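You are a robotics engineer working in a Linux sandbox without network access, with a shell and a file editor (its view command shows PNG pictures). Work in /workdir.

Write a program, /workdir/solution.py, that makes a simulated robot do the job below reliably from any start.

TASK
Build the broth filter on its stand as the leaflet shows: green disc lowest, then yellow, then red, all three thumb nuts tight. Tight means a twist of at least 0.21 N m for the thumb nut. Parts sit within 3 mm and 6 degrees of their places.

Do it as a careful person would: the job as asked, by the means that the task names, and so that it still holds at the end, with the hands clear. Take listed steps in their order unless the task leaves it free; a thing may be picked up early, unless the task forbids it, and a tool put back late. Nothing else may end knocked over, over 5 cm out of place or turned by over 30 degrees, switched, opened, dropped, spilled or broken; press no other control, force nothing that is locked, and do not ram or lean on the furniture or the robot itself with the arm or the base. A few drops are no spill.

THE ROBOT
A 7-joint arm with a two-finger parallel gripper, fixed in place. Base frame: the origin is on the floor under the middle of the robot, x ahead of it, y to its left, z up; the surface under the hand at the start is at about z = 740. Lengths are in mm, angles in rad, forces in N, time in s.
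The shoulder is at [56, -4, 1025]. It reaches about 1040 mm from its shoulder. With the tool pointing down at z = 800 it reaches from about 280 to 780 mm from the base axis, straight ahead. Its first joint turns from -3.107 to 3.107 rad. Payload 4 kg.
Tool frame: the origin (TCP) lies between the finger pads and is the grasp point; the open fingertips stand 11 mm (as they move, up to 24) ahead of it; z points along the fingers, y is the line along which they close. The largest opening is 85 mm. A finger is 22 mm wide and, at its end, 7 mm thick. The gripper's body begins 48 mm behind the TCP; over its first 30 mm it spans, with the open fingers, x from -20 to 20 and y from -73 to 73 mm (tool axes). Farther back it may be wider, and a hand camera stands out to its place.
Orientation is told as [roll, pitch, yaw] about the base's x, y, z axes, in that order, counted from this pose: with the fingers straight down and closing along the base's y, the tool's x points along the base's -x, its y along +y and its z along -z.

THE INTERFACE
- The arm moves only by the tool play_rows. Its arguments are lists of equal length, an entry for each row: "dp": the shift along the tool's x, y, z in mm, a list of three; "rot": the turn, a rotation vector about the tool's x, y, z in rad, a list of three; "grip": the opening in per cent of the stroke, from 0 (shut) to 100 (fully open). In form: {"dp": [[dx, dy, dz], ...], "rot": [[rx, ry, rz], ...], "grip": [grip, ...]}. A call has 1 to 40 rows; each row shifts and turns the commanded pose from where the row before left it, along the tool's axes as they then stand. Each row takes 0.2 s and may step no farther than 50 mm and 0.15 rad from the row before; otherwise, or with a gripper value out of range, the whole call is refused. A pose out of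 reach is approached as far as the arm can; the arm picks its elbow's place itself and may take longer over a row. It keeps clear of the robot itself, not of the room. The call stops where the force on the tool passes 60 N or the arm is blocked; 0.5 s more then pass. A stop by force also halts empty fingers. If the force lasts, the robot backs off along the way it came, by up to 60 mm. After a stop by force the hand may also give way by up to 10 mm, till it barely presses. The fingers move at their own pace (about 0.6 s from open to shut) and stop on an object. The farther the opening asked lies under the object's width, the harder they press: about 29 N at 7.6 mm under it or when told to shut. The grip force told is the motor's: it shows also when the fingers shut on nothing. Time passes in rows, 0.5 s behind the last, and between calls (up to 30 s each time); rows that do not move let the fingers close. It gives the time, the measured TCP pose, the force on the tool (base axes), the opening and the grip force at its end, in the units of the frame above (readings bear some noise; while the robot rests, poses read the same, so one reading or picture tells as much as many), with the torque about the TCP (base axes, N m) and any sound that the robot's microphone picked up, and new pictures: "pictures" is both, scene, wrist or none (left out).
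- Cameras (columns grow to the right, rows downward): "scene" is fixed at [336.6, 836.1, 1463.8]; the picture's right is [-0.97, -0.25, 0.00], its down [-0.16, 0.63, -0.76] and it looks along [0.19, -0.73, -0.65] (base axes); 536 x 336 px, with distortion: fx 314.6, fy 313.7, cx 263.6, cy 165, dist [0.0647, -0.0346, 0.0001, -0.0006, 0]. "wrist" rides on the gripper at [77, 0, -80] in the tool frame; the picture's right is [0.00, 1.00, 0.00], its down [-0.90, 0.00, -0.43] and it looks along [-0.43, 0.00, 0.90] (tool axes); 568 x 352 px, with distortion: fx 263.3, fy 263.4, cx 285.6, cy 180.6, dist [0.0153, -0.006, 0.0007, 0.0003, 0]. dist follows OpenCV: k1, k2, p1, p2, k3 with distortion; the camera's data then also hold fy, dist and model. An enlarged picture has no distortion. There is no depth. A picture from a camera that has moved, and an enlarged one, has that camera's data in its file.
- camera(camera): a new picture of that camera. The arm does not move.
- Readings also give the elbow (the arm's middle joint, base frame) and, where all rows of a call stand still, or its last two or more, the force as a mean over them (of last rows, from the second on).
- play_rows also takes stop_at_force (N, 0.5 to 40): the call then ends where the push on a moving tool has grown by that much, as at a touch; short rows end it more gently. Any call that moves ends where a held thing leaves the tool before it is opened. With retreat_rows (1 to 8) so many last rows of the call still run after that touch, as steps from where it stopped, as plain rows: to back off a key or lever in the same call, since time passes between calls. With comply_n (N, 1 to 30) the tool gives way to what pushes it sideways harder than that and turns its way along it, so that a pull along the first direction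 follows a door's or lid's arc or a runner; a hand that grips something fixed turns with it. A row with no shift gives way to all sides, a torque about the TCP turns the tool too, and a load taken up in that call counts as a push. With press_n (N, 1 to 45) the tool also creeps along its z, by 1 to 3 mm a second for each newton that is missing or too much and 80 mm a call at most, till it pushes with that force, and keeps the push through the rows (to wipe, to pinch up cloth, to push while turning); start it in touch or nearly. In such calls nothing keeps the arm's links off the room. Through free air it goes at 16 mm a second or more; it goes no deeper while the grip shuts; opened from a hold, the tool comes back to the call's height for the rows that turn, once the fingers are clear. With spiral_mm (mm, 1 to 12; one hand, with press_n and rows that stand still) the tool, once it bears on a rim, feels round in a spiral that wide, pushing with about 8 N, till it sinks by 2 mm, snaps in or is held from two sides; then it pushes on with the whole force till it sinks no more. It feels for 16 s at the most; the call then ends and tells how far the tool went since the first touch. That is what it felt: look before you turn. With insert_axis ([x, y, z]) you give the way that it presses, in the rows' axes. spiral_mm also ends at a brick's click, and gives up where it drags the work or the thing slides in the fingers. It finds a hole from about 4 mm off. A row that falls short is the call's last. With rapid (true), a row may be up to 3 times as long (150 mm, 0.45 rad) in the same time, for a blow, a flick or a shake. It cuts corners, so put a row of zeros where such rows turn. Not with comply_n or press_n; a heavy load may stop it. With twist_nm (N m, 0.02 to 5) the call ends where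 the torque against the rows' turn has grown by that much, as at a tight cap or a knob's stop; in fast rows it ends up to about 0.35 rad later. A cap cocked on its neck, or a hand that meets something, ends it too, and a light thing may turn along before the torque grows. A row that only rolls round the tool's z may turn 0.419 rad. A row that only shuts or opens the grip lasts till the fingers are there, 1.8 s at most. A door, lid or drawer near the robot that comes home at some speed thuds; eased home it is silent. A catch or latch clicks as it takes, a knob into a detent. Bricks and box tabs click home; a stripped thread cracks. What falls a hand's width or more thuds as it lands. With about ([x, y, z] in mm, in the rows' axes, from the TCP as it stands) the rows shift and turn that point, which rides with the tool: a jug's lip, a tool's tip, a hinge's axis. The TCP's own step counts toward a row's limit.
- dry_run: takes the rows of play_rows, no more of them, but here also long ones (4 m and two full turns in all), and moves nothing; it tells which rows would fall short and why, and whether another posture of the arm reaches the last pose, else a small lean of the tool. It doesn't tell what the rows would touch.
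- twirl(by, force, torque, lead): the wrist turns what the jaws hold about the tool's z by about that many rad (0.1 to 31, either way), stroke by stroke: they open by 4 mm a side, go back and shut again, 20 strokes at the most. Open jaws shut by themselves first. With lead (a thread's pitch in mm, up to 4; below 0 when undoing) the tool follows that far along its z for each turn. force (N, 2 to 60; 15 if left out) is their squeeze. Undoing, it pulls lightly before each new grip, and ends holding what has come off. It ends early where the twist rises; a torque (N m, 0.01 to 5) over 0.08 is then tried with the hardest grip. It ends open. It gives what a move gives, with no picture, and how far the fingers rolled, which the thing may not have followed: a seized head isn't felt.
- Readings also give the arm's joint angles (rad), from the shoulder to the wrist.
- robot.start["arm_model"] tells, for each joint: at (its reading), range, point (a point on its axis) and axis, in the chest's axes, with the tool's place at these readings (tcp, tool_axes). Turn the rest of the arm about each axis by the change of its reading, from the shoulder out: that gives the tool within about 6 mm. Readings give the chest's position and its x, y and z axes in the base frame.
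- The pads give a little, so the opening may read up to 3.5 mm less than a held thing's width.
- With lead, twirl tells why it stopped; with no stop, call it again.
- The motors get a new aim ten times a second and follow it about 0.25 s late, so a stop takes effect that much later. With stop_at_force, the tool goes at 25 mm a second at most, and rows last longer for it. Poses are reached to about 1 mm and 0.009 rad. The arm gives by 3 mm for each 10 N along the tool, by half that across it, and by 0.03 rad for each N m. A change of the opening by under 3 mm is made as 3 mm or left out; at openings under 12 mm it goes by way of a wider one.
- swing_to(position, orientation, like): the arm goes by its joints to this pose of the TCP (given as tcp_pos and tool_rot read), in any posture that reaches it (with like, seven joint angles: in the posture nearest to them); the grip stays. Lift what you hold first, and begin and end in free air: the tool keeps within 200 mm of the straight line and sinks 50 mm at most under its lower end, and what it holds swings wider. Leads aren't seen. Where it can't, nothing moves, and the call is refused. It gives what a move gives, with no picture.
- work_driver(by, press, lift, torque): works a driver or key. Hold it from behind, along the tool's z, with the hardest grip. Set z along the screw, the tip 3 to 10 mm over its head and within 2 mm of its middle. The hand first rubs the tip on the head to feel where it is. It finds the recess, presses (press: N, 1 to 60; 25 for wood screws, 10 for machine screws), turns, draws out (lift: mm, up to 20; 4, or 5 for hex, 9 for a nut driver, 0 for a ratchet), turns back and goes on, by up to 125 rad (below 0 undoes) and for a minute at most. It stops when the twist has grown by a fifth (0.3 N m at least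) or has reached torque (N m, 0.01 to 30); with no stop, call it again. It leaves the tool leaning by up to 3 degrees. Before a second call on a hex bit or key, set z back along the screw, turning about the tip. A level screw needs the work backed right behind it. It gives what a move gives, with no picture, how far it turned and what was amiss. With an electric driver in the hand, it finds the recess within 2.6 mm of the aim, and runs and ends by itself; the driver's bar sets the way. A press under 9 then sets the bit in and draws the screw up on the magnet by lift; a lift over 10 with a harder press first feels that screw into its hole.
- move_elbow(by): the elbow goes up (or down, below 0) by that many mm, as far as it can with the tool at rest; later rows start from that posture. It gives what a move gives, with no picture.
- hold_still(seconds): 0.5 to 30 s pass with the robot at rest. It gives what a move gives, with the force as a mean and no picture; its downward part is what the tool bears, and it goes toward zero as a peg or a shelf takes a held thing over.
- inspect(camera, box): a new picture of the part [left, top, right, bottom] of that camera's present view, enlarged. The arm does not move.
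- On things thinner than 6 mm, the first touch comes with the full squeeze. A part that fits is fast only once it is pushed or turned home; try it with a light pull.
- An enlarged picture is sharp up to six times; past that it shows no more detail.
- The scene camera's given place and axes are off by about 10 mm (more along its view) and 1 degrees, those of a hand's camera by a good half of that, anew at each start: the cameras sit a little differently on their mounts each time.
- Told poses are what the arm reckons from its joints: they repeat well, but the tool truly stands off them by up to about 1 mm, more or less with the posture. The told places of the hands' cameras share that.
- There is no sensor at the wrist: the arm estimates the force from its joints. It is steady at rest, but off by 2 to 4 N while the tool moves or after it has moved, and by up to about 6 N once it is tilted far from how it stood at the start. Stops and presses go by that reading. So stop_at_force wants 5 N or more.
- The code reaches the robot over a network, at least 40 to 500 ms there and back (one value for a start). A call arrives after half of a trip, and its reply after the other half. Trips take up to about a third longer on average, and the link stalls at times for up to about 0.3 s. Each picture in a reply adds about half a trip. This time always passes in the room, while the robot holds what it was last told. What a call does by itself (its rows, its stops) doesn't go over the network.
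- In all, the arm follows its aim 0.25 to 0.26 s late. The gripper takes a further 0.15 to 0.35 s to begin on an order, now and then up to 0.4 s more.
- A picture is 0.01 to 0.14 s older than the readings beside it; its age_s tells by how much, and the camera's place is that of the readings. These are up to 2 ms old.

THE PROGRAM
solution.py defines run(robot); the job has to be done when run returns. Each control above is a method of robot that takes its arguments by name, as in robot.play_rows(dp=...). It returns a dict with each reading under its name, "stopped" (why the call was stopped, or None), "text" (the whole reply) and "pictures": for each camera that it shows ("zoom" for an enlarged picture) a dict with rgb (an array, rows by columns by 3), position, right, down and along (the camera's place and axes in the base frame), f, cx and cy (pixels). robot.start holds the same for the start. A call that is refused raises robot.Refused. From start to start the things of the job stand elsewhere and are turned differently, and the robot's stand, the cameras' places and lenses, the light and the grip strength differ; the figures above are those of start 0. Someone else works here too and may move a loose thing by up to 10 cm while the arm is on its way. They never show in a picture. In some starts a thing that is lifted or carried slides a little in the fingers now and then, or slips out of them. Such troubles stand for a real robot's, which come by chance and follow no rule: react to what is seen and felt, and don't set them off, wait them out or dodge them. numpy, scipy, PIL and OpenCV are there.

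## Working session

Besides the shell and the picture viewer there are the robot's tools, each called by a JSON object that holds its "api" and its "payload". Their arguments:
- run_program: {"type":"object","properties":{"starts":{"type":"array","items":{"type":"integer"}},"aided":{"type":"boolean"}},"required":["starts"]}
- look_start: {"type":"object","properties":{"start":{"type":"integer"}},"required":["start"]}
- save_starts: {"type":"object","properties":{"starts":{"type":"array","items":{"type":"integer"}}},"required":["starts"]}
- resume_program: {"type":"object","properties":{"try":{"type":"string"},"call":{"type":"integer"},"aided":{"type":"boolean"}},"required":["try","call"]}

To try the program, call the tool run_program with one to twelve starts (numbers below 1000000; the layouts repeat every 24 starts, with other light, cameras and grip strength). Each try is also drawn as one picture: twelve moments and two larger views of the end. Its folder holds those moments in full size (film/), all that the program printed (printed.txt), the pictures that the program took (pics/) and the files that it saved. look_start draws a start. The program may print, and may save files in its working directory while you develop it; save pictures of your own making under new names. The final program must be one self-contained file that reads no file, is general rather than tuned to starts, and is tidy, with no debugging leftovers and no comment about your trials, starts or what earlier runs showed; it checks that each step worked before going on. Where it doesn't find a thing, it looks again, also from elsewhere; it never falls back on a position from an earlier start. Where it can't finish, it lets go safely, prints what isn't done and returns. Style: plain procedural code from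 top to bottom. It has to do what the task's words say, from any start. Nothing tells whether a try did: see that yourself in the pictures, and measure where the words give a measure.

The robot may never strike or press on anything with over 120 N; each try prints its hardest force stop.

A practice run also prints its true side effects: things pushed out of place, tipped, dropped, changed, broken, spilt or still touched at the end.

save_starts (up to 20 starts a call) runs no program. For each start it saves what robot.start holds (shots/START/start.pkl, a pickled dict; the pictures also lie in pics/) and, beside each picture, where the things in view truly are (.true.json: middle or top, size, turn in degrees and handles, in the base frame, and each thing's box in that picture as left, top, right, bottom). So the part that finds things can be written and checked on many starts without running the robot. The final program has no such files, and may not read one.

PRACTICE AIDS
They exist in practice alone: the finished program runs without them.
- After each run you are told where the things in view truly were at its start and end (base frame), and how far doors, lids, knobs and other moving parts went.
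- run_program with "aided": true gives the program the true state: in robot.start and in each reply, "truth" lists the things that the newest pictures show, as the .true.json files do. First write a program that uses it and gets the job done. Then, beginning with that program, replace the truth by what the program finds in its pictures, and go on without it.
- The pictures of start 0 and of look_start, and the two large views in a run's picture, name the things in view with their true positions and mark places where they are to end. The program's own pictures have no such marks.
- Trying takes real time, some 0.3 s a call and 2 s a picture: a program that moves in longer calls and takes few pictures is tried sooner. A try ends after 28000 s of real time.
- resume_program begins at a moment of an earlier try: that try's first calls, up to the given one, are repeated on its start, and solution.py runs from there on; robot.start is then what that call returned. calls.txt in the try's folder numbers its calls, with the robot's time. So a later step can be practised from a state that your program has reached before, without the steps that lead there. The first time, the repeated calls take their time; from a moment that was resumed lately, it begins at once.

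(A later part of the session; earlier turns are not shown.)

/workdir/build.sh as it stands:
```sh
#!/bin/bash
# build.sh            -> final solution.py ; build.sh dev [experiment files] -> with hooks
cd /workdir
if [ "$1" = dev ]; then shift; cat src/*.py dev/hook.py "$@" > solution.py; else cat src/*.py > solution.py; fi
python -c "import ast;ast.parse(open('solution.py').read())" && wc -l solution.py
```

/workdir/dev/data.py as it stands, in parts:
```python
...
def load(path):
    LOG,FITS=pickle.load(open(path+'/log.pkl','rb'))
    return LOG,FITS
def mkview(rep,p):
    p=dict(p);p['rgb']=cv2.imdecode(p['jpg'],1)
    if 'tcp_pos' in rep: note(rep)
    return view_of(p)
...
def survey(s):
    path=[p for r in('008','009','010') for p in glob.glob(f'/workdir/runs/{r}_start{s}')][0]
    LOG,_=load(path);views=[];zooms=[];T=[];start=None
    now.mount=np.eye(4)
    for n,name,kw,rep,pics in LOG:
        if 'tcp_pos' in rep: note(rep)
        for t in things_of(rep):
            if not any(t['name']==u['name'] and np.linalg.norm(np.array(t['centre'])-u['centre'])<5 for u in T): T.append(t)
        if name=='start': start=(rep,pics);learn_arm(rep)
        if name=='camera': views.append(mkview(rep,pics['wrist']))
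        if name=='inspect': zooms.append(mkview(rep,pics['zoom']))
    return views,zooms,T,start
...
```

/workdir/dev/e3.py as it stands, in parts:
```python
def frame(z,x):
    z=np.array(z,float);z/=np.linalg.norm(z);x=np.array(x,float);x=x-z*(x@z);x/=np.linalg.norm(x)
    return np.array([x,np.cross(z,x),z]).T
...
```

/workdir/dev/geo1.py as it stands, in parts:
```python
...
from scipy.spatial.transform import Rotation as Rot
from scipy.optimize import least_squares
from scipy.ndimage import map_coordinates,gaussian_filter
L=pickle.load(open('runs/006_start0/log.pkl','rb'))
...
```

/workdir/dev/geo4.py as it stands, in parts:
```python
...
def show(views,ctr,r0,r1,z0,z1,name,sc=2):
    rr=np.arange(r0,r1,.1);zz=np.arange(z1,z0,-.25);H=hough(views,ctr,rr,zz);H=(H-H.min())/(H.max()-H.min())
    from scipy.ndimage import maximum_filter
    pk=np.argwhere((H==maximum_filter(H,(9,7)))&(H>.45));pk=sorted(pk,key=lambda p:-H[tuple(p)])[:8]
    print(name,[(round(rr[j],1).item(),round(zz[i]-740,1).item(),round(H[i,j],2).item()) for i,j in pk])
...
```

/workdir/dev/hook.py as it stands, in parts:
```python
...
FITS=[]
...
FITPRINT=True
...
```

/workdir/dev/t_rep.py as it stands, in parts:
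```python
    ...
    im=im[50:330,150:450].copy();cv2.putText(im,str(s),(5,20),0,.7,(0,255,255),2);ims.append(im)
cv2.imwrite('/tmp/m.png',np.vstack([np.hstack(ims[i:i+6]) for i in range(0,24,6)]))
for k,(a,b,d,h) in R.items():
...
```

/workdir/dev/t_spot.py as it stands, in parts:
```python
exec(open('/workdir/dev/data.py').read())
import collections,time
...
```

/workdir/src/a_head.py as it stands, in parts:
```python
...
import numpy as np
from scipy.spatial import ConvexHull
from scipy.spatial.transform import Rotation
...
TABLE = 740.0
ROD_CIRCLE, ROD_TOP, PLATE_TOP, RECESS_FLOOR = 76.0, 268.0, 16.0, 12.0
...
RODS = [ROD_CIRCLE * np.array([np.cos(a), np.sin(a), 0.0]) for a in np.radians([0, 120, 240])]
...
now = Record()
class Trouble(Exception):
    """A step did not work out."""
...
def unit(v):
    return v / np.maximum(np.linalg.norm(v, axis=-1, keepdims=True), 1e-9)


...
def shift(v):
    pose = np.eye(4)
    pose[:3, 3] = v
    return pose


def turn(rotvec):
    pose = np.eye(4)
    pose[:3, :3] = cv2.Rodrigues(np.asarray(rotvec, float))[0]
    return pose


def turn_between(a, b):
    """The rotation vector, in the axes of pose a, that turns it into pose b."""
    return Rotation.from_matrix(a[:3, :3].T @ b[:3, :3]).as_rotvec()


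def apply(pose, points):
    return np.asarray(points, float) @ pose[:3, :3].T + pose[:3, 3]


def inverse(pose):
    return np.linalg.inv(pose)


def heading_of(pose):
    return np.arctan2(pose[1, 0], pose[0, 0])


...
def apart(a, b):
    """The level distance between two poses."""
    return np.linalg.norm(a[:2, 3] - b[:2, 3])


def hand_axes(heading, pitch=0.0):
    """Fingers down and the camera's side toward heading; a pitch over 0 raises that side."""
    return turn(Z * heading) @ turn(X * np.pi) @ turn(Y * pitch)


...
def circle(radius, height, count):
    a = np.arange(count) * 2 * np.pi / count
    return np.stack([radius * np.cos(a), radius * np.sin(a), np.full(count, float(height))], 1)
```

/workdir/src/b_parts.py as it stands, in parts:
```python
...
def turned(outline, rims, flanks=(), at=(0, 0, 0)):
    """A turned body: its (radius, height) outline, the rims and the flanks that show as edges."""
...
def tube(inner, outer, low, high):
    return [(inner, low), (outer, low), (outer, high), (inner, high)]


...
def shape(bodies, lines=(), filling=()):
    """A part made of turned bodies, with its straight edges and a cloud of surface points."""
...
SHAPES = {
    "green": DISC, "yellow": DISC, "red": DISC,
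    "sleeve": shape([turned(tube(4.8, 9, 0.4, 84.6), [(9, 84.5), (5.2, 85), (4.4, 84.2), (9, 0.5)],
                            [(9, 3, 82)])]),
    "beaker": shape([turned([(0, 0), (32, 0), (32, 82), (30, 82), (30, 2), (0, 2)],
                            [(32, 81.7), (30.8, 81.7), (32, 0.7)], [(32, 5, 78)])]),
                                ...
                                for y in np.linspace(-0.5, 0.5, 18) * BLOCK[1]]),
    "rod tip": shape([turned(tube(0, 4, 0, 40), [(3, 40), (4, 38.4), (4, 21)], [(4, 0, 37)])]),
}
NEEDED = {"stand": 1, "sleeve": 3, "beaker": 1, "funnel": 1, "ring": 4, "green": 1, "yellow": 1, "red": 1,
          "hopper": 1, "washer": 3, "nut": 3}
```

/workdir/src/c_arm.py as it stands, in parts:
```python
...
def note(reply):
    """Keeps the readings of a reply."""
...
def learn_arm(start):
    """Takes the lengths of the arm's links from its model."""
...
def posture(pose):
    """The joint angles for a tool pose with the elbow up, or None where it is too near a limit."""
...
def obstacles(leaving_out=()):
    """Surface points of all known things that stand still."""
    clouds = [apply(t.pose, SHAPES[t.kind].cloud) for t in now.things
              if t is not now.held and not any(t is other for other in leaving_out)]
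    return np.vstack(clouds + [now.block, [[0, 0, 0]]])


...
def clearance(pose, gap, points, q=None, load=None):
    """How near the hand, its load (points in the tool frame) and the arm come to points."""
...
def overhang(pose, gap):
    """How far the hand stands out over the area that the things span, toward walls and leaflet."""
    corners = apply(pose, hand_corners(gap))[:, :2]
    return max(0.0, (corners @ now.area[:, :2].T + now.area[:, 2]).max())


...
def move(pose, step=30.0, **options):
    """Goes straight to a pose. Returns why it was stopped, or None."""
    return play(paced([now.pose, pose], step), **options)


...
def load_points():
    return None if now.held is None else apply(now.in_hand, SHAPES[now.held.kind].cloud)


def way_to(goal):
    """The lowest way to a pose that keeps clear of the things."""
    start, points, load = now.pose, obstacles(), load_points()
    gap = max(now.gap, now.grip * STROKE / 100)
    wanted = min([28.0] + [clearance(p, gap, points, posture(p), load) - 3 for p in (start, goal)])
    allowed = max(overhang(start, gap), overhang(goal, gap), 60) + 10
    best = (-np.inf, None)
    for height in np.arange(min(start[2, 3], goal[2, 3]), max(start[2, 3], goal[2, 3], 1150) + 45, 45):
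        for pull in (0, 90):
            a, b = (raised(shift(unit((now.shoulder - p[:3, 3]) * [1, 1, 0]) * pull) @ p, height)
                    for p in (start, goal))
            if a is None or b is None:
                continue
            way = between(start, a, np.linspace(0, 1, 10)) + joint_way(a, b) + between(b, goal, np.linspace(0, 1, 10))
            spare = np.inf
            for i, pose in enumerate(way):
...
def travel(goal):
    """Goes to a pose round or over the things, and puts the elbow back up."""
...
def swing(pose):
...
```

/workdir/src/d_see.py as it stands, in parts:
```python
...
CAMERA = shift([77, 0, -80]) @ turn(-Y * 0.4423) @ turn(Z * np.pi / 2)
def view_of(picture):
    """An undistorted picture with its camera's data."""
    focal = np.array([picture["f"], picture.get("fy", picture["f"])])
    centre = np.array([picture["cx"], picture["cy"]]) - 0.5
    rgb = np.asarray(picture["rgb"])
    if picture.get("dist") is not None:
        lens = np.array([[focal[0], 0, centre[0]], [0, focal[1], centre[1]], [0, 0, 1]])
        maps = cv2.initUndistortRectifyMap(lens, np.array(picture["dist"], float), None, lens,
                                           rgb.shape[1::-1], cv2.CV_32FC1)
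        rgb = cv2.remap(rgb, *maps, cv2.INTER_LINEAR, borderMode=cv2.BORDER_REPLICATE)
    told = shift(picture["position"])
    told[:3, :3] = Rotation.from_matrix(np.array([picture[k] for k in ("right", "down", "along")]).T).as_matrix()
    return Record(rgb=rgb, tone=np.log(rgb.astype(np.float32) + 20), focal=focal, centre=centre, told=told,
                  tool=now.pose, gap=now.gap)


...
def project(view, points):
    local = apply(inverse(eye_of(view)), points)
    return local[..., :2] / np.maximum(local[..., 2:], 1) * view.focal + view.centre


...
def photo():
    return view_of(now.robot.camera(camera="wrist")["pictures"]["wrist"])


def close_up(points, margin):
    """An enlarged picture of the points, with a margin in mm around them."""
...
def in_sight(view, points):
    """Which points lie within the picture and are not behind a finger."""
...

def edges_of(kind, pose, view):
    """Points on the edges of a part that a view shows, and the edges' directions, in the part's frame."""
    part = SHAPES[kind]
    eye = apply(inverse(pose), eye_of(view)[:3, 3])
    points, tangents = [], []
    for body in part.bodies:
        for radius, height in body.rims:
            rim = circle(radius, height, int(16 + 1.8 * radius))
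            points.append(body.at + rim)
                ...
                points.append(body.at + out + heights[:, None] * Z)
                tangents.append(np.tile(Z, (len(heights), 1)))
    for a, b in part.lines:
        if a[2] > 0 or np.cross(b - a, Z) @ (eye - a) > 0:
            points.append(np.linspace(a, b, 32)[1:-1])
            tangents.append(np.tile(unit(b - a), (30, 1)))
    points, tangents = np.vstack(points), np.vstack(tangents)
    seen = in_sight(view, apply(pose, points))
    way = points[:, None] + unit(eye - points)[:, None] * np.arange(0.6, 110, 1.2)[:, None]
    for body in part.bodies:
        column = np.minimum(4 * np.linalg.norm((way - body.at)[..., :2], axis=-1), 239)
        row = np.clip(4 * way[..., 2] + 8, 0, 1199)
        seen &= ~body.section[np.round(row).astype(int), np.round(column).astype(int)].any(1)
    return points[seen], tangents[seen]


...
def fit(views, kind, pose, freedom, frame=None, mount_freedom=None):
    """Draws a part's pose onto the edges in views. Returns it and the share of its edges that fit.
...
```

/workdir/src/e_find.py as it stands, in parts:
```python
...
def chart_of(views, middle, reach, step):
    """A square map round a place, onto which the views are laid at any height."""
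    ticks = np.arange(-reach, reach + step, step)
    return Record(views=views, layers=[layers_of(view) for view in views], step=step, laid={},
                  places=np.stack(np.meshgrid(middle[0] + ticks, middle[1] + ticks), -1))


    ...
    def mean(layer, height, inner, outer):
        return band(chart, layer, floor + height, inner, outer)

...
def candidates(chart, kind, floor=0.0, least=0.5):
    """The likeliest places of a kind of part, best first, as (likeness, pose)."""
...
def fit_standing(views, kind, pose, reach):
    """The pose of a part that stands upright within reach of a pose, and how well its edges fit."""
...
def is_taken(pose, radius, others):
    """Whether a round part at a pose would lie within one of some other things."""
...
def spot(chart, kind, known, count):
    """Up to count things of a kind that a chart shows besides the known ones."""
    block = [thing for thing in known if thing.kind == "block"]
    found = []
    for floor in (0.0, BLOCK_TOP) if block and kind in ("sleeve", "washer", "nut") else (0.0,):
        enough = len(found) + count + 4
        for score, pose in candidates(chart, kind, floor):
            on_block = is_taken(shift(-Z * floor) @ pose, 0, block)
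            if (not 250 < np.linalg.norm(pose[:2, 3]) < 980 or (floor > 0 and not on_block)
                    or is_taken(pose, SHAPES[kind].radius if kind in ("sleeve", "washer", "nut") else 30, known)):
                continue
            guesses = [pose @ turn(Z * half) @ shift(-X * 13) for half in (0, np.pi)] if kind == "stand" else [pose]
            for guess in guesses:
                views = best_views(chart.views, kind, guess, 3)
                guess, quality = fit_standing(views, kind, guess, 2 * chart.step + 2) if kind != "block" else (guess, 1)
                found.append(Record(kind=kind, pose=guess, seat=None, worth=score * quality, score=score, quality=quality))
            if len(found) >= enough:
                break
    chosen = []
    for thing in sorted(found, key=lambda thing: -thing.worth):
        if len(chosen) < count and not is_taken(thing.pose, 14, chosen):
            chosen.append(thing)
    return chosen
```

```bash
cd /workdir && python - <<'EOF'
s=open('src/b_parts.py').read()
a=s.index('    "rod tip":');b=s.index('}\nNEEDED')
s=s[:a]+'''    "rod tips": shape([turned(tube(0, 4, ROD_TOP - 20, ROD_TOP), [(3, ROD_TOP), (4, ROD_TOP - 1.6)],
                              [(4, ROD_TOP - 16, ROD_TOP - 3)] * 2, at=rod) for rod in RODS]),
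'''+s[b:]
open('src/b_parts.py','w').write(s)
s=open('src/c_arm.py').read()
s=s.replace("now.block, [[0, 0, 0]]])","[[0, 0, 0]]])").replace("clouds + [[[0, 0, 0]]]","clouds + [np.zeros(3)]")
s=s.replace('''    for height in np.arange(min(start[2, 3], goal[2, 3]), max(start[2, 3], goal[2, 3], 1150) + 45, 45):''','''    lowest = max(min(start[2, 3], goal[2, 3]), TABLE + 190 if apart(start, goal) > 70 else 0)
    for height in np.arange(lowest, max(start[2, 3], goal[2, 3], 1150) + 45, 45):''')
open('src/c_arm.py','w').write(s)
s=open('src/d_see.py').read()
s=s.replace('''    return Record(rgb=rgb, tone=np.log(rgb.astype(np.float32) + 20), focal=focal, centre=centre, told=told,
                  tool=now.pose, gap=now.gap)''','''    covers = [(t.kind, now.pose @ now.in_hand if t is now.held else t.pose) for t in now.things
              if t is now.held or t.seat is not None]
    return Record(rgb=rgb, tone=np.log(rgb.astype(np.float32) + 20), focal=focal, centre=centre, told=told,
                  tool=now.pose, gap=now.gap, covers=covers)''')
s=s.replace('''    way = points[:, None] + unit(eye - points)[:, None] * np.arange(0.6, 110, 1.2)[:, None]
    for body in part.bodies:
        column = np.minimum(4 * np.linalg.norm((way - body.at)[..., :2], axis=-1), 239)
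        row = np.clip(4 * way[..., 2] + 8, 0, 1199)
        seen &= ~body.section[np.round(row).astype(int), np.round(column).astype(int)].any(1)
    return points[seen], tangents[seen]''','''    points, tangents = points[seen], tangents[seen]
    others = [(k, p) for k, p in view.covers if k != kind or np.linalg.norm(p[:3, 3] - pose[:3, 3]) > 16]
    for other, other_pose in [(kind, pose)] + others:
        into = inverse(other_pose) @ pose
        seen = ~is_hidden(apply(into, points), apply(into, eye), SHAPES[other])
        points, tangents = points[seen], tangents[seen]
    return points, tangents''')
s=s.replace('''def edges_of(''','''def is_hidden(points, eye, part):
    """Which points lie behind a part as seen from eye, all in the part's frame."""
    hidden = np.zeros(len(points), bool)
    rays = unit(eye - points)
    for body in part.bodies:
        (_, low), (radius, high) = body.outline.min(0), body.outline.max(0)
        middle, reach = body.at + Z * (low + high) / 2, np.hypot(radius, (high - low) / 2)
        nearest = ((middle - points) * rays).sum(1)
        close = (np.linalg.norm(points + nearest[:, None] * rays - middle, axis=1) < reach) & (nearest > -reach)
        depths = np.maximum(nearest[close, None] - reach, 0.6) + np.arange(0, 2 * reach, 1.2)
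        way = points[close, None] + rays[close, None] * depths[..., None] - body.at
        column = np.minimum(4 * np.linalg.norm(way[..., :2], axis=-1), 239)
        row = np.clip(4 * way[..., 2] + 8, 0, 1199)
        hidden[close] |= body.section[np.round(row).astype(int), np.round(column).astype(int)].any(1)
    return hidden


def edges_of(''')
open('src/d_see.py','w').write(s)
s=open('src/a_head.py').read()
s=s.replace("from scipy.spatial import ConvexHull","from scipy.optimize import least_squares\nfrom scipy.spatial import ConvexHull")
open('src/a_head.py','w').write(s)
s=open('src/e_find.py').read()
s=s.replace('''        if len(chosen) < count and not''','''        if len(chosen) < count and thing.worth > 0.33 and not''')
open('src/e_find.py','w').write(s)
EOF
cat > src/f_look.py <<'EOF'


# ---------------------------------------------------------------- looking round

FAN_STEP = np.radians(20)
BIG = ("red", "green", "yellow", "hopper", "funnel", "block", "stand", "ring", "beaker", "sleeve")


def azimuth_of(point):
    return np.arctan2(point[1] - now.shoulder[1], point[0] - now.shoulder[0])


def things_of(kind):
    return [thing for thing in now.things if thing.kind == kind]


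def widen_area(things):
    """Adds things to the area that is known to be free of walls."""
    now.spread = np.vstack([now.spread] + [apply(t.pose, SHAPES[t.kind].cloud)[::3, :2] for t in things])
    base = circle(220, 0, 12)[:, :2] + now.shoulder[:2]
    now.area = ConvexHull(np.vstack([now.spread, base])).equations


def overview_pose(azimuth):
    out = apply(turn(Z * azimuth), X * 430)
    return shift(now.shoulder * [1, 1, 0] + out + Z * (TABLE + 400)) @ hand_axes(azimuth, 0.54)


def outlooks(target, distances, count, lowest=0.0):
    """Safe tool poses from which the camera sees a point, from ways as different as may be."""
    points, options = obstacles(), []
    for distance in distances:
        for swivel in np.radians([0, 45, -45, 85, -85, 120, -120]):
            for pitch in (0.44, 0.7, 0.15):
                axes = hand_axes(azimuth_of(target) + swivel, pitch)
                pose = shift(target - apply(axes @ CAMERA, [0, -0.1 * distance, distance])) @ axes
                q = posture(pose)
                if (q is not None and pose[2, 3] > lowest and overhang(pose, now.gap) < 30
                        and clearance(pose, now.gap, points, q, load_points()) > 35):
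                    options.append(pose)
    chosen = options[:1]
    while chosen and len(chosen) < min(count, len(options)):
        chosen.append(max(options, key=lambda p: min(np.linalg.norm(turn_between(p, c)) for c in chosen)))
    return sorted(chosen, key=lambda p: posture(p)[6])


def landmarks(views):
    """Rough places of the parts that are the easiest to see."""
    chart, found = chart_of(views, now.shoulder + X * 250, 800, 3.0), []
    for kind in ("red", "green", "yellow", "hopper", "ring"):
        free = [pose for _, pose in candidates(chart, kind, least=0.7)
                if 250 < np.linalg.norm(pose[:2, 3]) < 980 and not is_taken(pose, 40, found)]
        found += [Record(kind=kind, pose=pose, seat=None) for pose in free[:NEEDED[kind]]]
    return found


def sweep():
    """Photos from above, over as wide a fan as the things that they show."""
    views, visited, wanted = [], [], [round(azimuth_of(now.pose[:3, 3]) / FAN_STEP)]
    while wanted:
        visited.append(min(wanted, key=lambda k: abs(k * FAN_STEP - azimuth_of(now.pose[:3, 3]))))
        travel(overview_pose(visited[-1] * FAN_STEP))
        views.append(photo())
        marks = landmarks(views)
        steps = [azimuth_of(mark.pose[:3, 3]) / FAN_STEP for mark in marks] or [0]
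        wanted = [k for k in range(int(np.ceil(min(steps) - 0.8)), int(max(steps) + 10.3) - 9) if k not in visited]
    return views, marks


def align_camera(views, marks):
    """Corrects the camera's place on the hand so that all views agree on where the parts are."""
    sightings = []
    for i, mark in enumerate(marks):
        for view in views:
            if mark.kind != "hopper" and in_sight(view, apply(mark.pose, SHAPES[mark.kind].cloud)).all():
                pose, quality = fit_standing([view], mark.kind, mark.pose, 28)
                if quality > 0.35:
                    sightings.append((i, view, project(view, pose[:3, 3] + Z * 17)))

    def errors(unknowns):
        now.mount = shift(unknowns[:3]) @ turn(unknowns[3:6] / 500)
        places = [mark.pose[:3, 3] + [*moved, 17] for mark, moved in zip(marks, unknowns[6:].reshape(-1, 2))]
        return np.concatenate([project(view, places[i]) - pixel for i, view, pixel in sightings] + [unknowns / 40])

    errors(least_squares(errors, np.zeros(6 + 2 * len(marks)), loss="soft_l1", f_scale=0.4).x)
    now.doubt = 1.5


def take_stock(views, kinds, middle, reach):
    """Adds the things of some kinds that are still missing and that the views show round a place."""
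    fine, coarse = chart_of(views, middle, reach, 2.0), chart_of(views, middle, reach, 5.0)
    for kind in kinds:
        missing = NEEDED.get(kind, 1) - len(things_of(kind))
        if missing:
            now.things += spot(coarse if kind in ("stand", "block") else fine, kind, now.things, missing)


def set_stand(pose):
    """Notes where the stand is, with all that sits on it."""
    now.stand.pose = pose
    for thing in now.things:
        if thing.seat is not None:
            thing.pose = pose @ thing.seat


def study_stand():
    """Measures the stand from several sides, and with it the camera's place once more."""
    views = []
    for pose in outlooks(apply(now.stand.pose, Z * 215), (270, 240, 320), 4):
        travel(pose)
        views.append(close_up(apply(now.stand.pose, SHAPES["stand"].cloud), 5))
    pose, _ = fit_standing(views, "stand", now.stand.pose, 20)
    for _ in range(3):
        pose, quality = fit(views, "stand", pose, [2, 2, 0.5, 0.001, 0.001, 0.02], None, [1, 1, 1] + [0.003] * 3)
    if quality < 0.25:
        raise Trouble("the stand could not be measured")
    set_stand(pose)


def survey():
    """Finds the things on the table and calibrates the hand's camera on them."""
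    move(shift(Z * max(0, TABLE + 400 - now.pose[2, 3])) @ now.pose)
    swing(overview_pose(round(azimuth_of(now.pose[:3, 3]) / FAN_STEP) * FAN_STEP))
    views, marks = sweep()
    if len(marks) < 3:
        raise Trouble("the parts were not found")
    widen_area(marks)
    middle = np.mean([mark.pose[:3, 3] for mark in marks], axis=0)
    for pose in outlooks(middle, (480, 440), 3, TABLE + 320):
        travel(pose)
        views.append(photo())
    align_camera(views, marks)
    take_stock(views, BIG, now.shoulder + X * 250, 800)
    widen_area(now.things)
    now.stand = things_of("stand")[0]
    study_stand()
    take_stock(views, ("nut", "washer"), now.shoulder + X * 250, 800)
EOF
cat > src/z_run.py <<'EOF'


# ---------------------------------------------------------------- the job

def begin(robot):
    vars(now).clear()
    now.robot, now.things, now.held, now.in_hand = robot, [], None, None
    now.mount, now.doubt, now.grip = np.eye(4), 10.0, 100.0
    now.spread, now.area = np.zeros((0, 2)), np.array([[1.0, 0, -2000]])
    note(robot.start)
    learn_arm(robot.start)
EOF
cat > dev/e6.py <<'EOF'

def experiment(robot):
    global FITPRINT
    begin(robot);FITPRINT=False
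    survey()
    print([ (t.kind,round(t.worth,2)) for t in now.things if t.worth<.5],len(now.things))
    for n,k,p0,p,q,m in [f for f in FITS if f[1]=='stand'][-4:]: print(k,p[:3,3].round(1),np.degrees(heading_of(p)).round(2),round(q,2),m[:3,3].round(1),np.degrees(turn_between(np.eye(4),m)).round(2))
    f=things_of('funnel')[0];V=[]
    for pose in outlooks(f.pose[:3,3]+Z*10,(200,240,280),5):
        travel(pose);V.append(close_up(apply(f.pose,SHAPES['funnel'].cloud),8))
        p,q=fit_standing(V[-1:],'funnel',f.pose,6);p,q=fit(V[-1:],'funnel',p,[3,3,3,0,0,.1]);print('  ',p[:3,3].round(1),round(q,2))
    for _ in range(3): p,q=fit(V,'funnel',p,[3,3,3,.002,.002,.1],None,[2,2,2,.005,.005,.005])
    m=now.mount;print('funnel',p[:3,3].round(1),round(q,2),m[:3,3].round(1),np.degrees(turn_between(np.eye(4),m)).round(2))
EOF
./build.sh dev dev/e6.py; grep -n "np.zeros(3)\|\[\[0, 0, 0\]\]\])" src/c_arm.py
```

```text
1040 solution.py
79:    return np.vstack(clouds + [np.zeros(3)])
```

{"api": "run_program", "payload": {"starts": [0,7]}}

```text
start 0: the program ran to its end; ended at 121 s after 43 calls; force stops 0; side effects: none; picture: runs/011_start0/film.png
truly, at the start (base frame, mm): filter stand middle [581.0, 57.0, 874.0], turned -178.0 degrees; steel beaker middle [401.0, 19.0, 781.0], turned 17.0 degrees; funnel plate middle [416.0, -136.0, 753.0], turned -86.0 degrees; seal ring middle [370.0, 211.0, 749.0], turned 172.0 degrees; fine filter disc middle [498.0, 454.0, 753.0], turned -90.0 degrees; seal ring middle [510.0, 344.0, 749.0], turned -98.0 degrees; medium filter disc middle [486.0, 243.0, 753.0], turned -90.0 degrees; seal ring middle [394.0, 429.0, 749.0], turned -101.0 degrees; coarse filter disc middle [644.0, 214.0, 753.0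], turned -175.0 degrees; seal ring middle [666.0, 464.0, 749.0], turned -105.0 degrees; filter hopper middle [611.0, -128.0, 769.0], turned -87.0 degrees; long sleeve middle [401.0, -345.0, 794.0], turned -96.0 degrees; thick washer middle [516.0, -463.0, 744.0], turned 78.0 degrees; long sleeve middle [455.0, -351.0, 794.0], turned -96.0 degrees; thick washer middle [392.0, -419.0, 744.0], turned -171.0 degrees; long sleeve middle [510.0, -357.0, 794.0], turned -96.0 degrees
truly, at the end (base frame, mm): filter stand middle [581.0, 57.0, 874.0], turned -178.0 degrees; steel beaker middle [401.0, 19.0, 781.0], turned 17.0 degrees; funnel plate middle [416.0, -136.0, 753.0], turned -86.0 degrees; seal ring middle [370.0, 211.0, 749.0], turned 172.0 degrees; fine filter disc middle [498.0, 454.0, 753.0], turned -90.0 degrees; seal ring middle [510.0, 344.0, 749.0], turned -98.0 degrees; medium filter disc middle [486.0, 243.0, 753.0], turned -90.0 degrees; seal ring middle [394.0, 429.0, 749.0], turned -101.0 degrees; coarse filter disc middle [644.0, 214.0, 753.0], turned -175.0 degrees; seal ring middle [666.0, 464.0, 749.0], turned -105.0 degrees; filter hopper middle [611.0, -128.0, 769.0], turned -87.0 degrees; long sleeve middle [401.0, -345.0, 794.0], turned -96.0 degrees; long sleeve middle [455.0, -351.0, 794.0], turned -96.0 degrees; long sleeve middle [510.0, -357.0, 794.0], turned -96.0 degrees; thumb nut middle [336.0, -256.0, 748.0], turned -101.0 degrees; thumb nut middle [439.0, -285.0, 760.0], turned -134.0 degrees
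[('hopper', np.float32(0.42)), ('funnel', np.float32(0.4)), ('beaker', np.float32(0.49)), ('sleeve', np.float32(0.47)), ('sleeve', np.float32(0.44))] 21
stand [579.8  70.8 741.1] -87.16 0.32 [ 0.4 -2.1 -8.8] [ 0.   -0.25  0.16]
stand [579.6  71.  741.5] -87.33 0.4 [-0.6 -1.2 -8.6] [ 0.08 -0.13  0.15]
stand [579.5  71.  741.7] -87.37 0.41 [-1.1 -1.  -8.5] [ 0.11 -0.06  0.09]
stand [579.5  71.  741.8] -87.34 0.41 [-1.3 -0.9 -8.6] [ 0.12 -0.02  0.04]
   [ 397.  -137.   739.1] 0.63
   [ 397.7 -137.6  739.6] 0.6
   [ 396.9 -137.4  738.9] 0.66
   [ 398.5 -136.6  739.4] 0.64
   [ 397.5 -136.9  739.6] 0.63
funnel [ 397.3 -137.1  740.7] 0.53 [ -2.6  -1.2 -10. ] [-0.    0.21  0.45]
cpu 34 calls 44

start 7: the program ran to its end; ended at 123 s after 42 calls; force stops 0; side effects: none; picture: runs/011_start7/film.png
truly, at the start (base frame, mm): filter stand middle [504.0, 369.0, 874.0], turned -118.0 degrees; steel beaker middle [479.0, 577.0, 781.0], turned 135.0 degrees; funnel plate middle [545.0, 114.0, 753.0], turned 45.0 degrees; seal ring middle [181.0, 381.0, 749.0], turned 49.0 degrees; fine filter disc middle [196.0, 611.0, 753.0], turned -45.0 degrees; seal ring middle [239.0, 515.0, 749.0], turned -50.0 degrees; medium filter disc middle [316.0, 430.0, 753.0], turned 154.0 degrees; seal ring middle [71.0, 506.0, 749.0], turned -48.0 degrees; coarse filter disc middle [392.0, 246.0, 753.0], turned 145.0 degrees; seal ring middle [319.0, 631.0, 749.0], turned 51.0 degrees; filter hopper middle [665.0, 243.0, 769.0], turned -46.0 degrees; long sleeve middle [692.0, -18.0, 794.0], turned -49.0 degrees; thick washer middle [697.0, 81.0, 756.0], turned -39.0 degrees; long sleeve middle [733.0, 18.0, 794.0], turned -49.0 degrees; thick washer middle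 [566.0, -21.0, 744.0], turned 167.0 degrees; long sleeve middle [775.0, 54.0, 794.0], turned -49.0 degrees
truly, at the end (base frame, mm): filter stand middle [504.0, 369.0, 874.0], turned -118.0 degrees; steel beaker middle [479.0, 577.0, 781.0], turned 135.0 degrees; funnel plate middle [545.0, 114.0, 753.0], turned 45.0 degrees; seal ring middle [181.0, 381.0, 749.0], turned 49.0 degrees; fine filter disc middle [196.0, 611.0, 753.0], turned -45.0 degrees; seal ring middle [239.0, 515.0, 749.0], turned -50.0 degrees; medium filter disc middle [316.0, 430.0, 753.0], turned 154.0 degrees; seal ring middle [71.0, 506.0, 749.0], turned -48.0 degrees; coarse filter disc middle [392.0, 246.0, 753.0], turned 145.0 degrees; seal ring middle [319.0, 631.0, 749.0], turned 51.0 degrees; filter hopper middle [665.0, 243.0, 769.0], turned -46.0 degrees; long sleeve middle [692.0, -18.0, 794.0], turned -49.0 degrees; long sleeve middle [733.0, 18.0, 794.0], turned -49.0 degrees; thick washer middle [566.0, -21.0, 744.0], turned 167.0 degrees; thick washer middle [785.0, -33.0, 744.0], turned -64.0 degrees; thumb nut middle [757.0, -89.0, 748.0], turned 59.0 degrees
[('red', np.float32(0.5))] 21
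stand [489.6 375.4 740.7] -27.66 0.33 [  3.7   1.6 -17.5] [ 0.34 -0.45 -0.57]
stand [490.  375.2 740.1] -27.93 0.46 [  1.8   1.9 -15.9] [ 0.38 -0.23 -0.34]
stand [490.  375.1 739.7] -28.07 0.48 [  1.4   1.7 -15.5] [ 0.36 -0.2  -0.27]
stand [490.  375.1 739.5] -28.11 0.48 [  1.4   1.7 -15.3] [ 0.35 -0.21 -0.24]
   [557.4  99.9 738.6] 0.65
   [557.6 100.1 738.6] 0.62
   [557.5 100.  738.9] 0.65
   [557.7 100.1 738.9] 0.64
   [557.7 100.3 739. ] 0.64
funnel [557.6 100.1 738.8] 0.62 [  1.1   2.  -15.2] [ 0.45 -0.16 -0.1 ]
cpu 33 calls 43
```

```bash
cd /workdir
cat > dev/ov.py <<'EOF'
# python dev/ov.py run cols scale n:kind[:fitcall] ...   overlays the last fit of kind (made at call fitcall) on the picture of call n
exec(open('/workdir/dev/data.py').read())
LOG,FITS=load(glob.glob('/workdir/runs/'+sys.argv[1]+'*')[0]);cols=int(sys.argv[2]);sc=float(sys.argv[3])
if len(sys.argv)==4:
    print([(n,name[:4]) for n,name,kw,rep,p in LOG if p]);print([(f[0],f[1],round(f[4],2)) for f in FITS][-40:]);sys.exit()
ims=[]
for a in sys.argv[4:]:
    a=a.split(':');n=int(a[0]);fc=int(a[2]) if len(a)>2 else n
    for m,name,kw,rep,pics in LOG:
        if 'tcp_pos' in rep: note(rep)
        if m==n: break
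    v=mkview(rep,list(pics.values())[-1]);im=cv2.resize(v.rgb[...,::-1],None,fx=sc,fy=sc,interpolation=cv2.INTER_CUBIC);im=(255*(im/255.)**0.75).astype('u1')
    for kind in (a[1].split(',') if len(a)>1 and a[1] else []):
        f=[f for f in FITS if f[1]==kind and f[0]<=fc][-1];now.mount=f[5]
        P,_=edges_of(kind,f[3],v)
        for u in project(v,apply(f[3],P)): cv2.circle(im,tuple(np.round((u+.5)*sc-.5).astype(int).tolist()),1,(0,0,255) if kind!='red' else (0,255,0),-1)
    cv2.putText(im,':'.join(a),(5,16),0,.5,(0,255,255),1)
    c=np.zeros((int(352*sc)+1,int(568*sc)+1,3),'u1');c[:im.shape[0],:im.shape[1]]=im[:c.shape[0],:c.shape[1]];ims.append(c)
while len(ims)%cols: ims.append(ims[0]*0)
cv2.imwrite('/tmp/m.png',np.vstack([np.hstack(ims[i:i+cols]) for i in range(0,len(ims),cols)]))
EOF
python dev/ov.py 011_start0 2 1.4 | cut -c1-420
```

```text
[(0, 'star'), (4, 'came'), (6, 'came'), (9, 'came'), (11, 'came'), (13, 'came'), (15, 'came'), (17, 'came'), (19, 'came'), (22, 'insp'), (24, 'insp'), (26, 'insp'), (29, 'insp'), (33, 'insp'), (35, 'insp'), (38, 'insp'), (41, 'insp'), (43, 'insp')]
[(19, 'sleeve', 0.15), (19, 'sleeve', 0.31), (19, 'sleeve', 0.31), (19, 'sleeve', 0.27), (19, 'sleeve', 0.26), (19, 'sleeve', 0.24), (19, 'sleeve', 0.28), (19, 'sleeve', 0.48), (19, 'sleeve', 0.38), (19, 'sleeve', 0.37), (29, 'stand', 0.32), (29, 'stand', 0.4), (29, 'stand', 0.41), (29, 'stand', 0.41), (29, 'nut', 0.52), (29, 'nut', 0.23), (29, 'nut', 0.31), (29, 'nut', 0.29), (29, 'nut', 0.49), (29, 'nut', 0.18), (2
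```

```bash
cd /workdir && python dev/ov.py 011_start0 2 1.4 22:stand:29 24:stand:29 26:stand:29 29:stand:29
```

```text
(no output)
```

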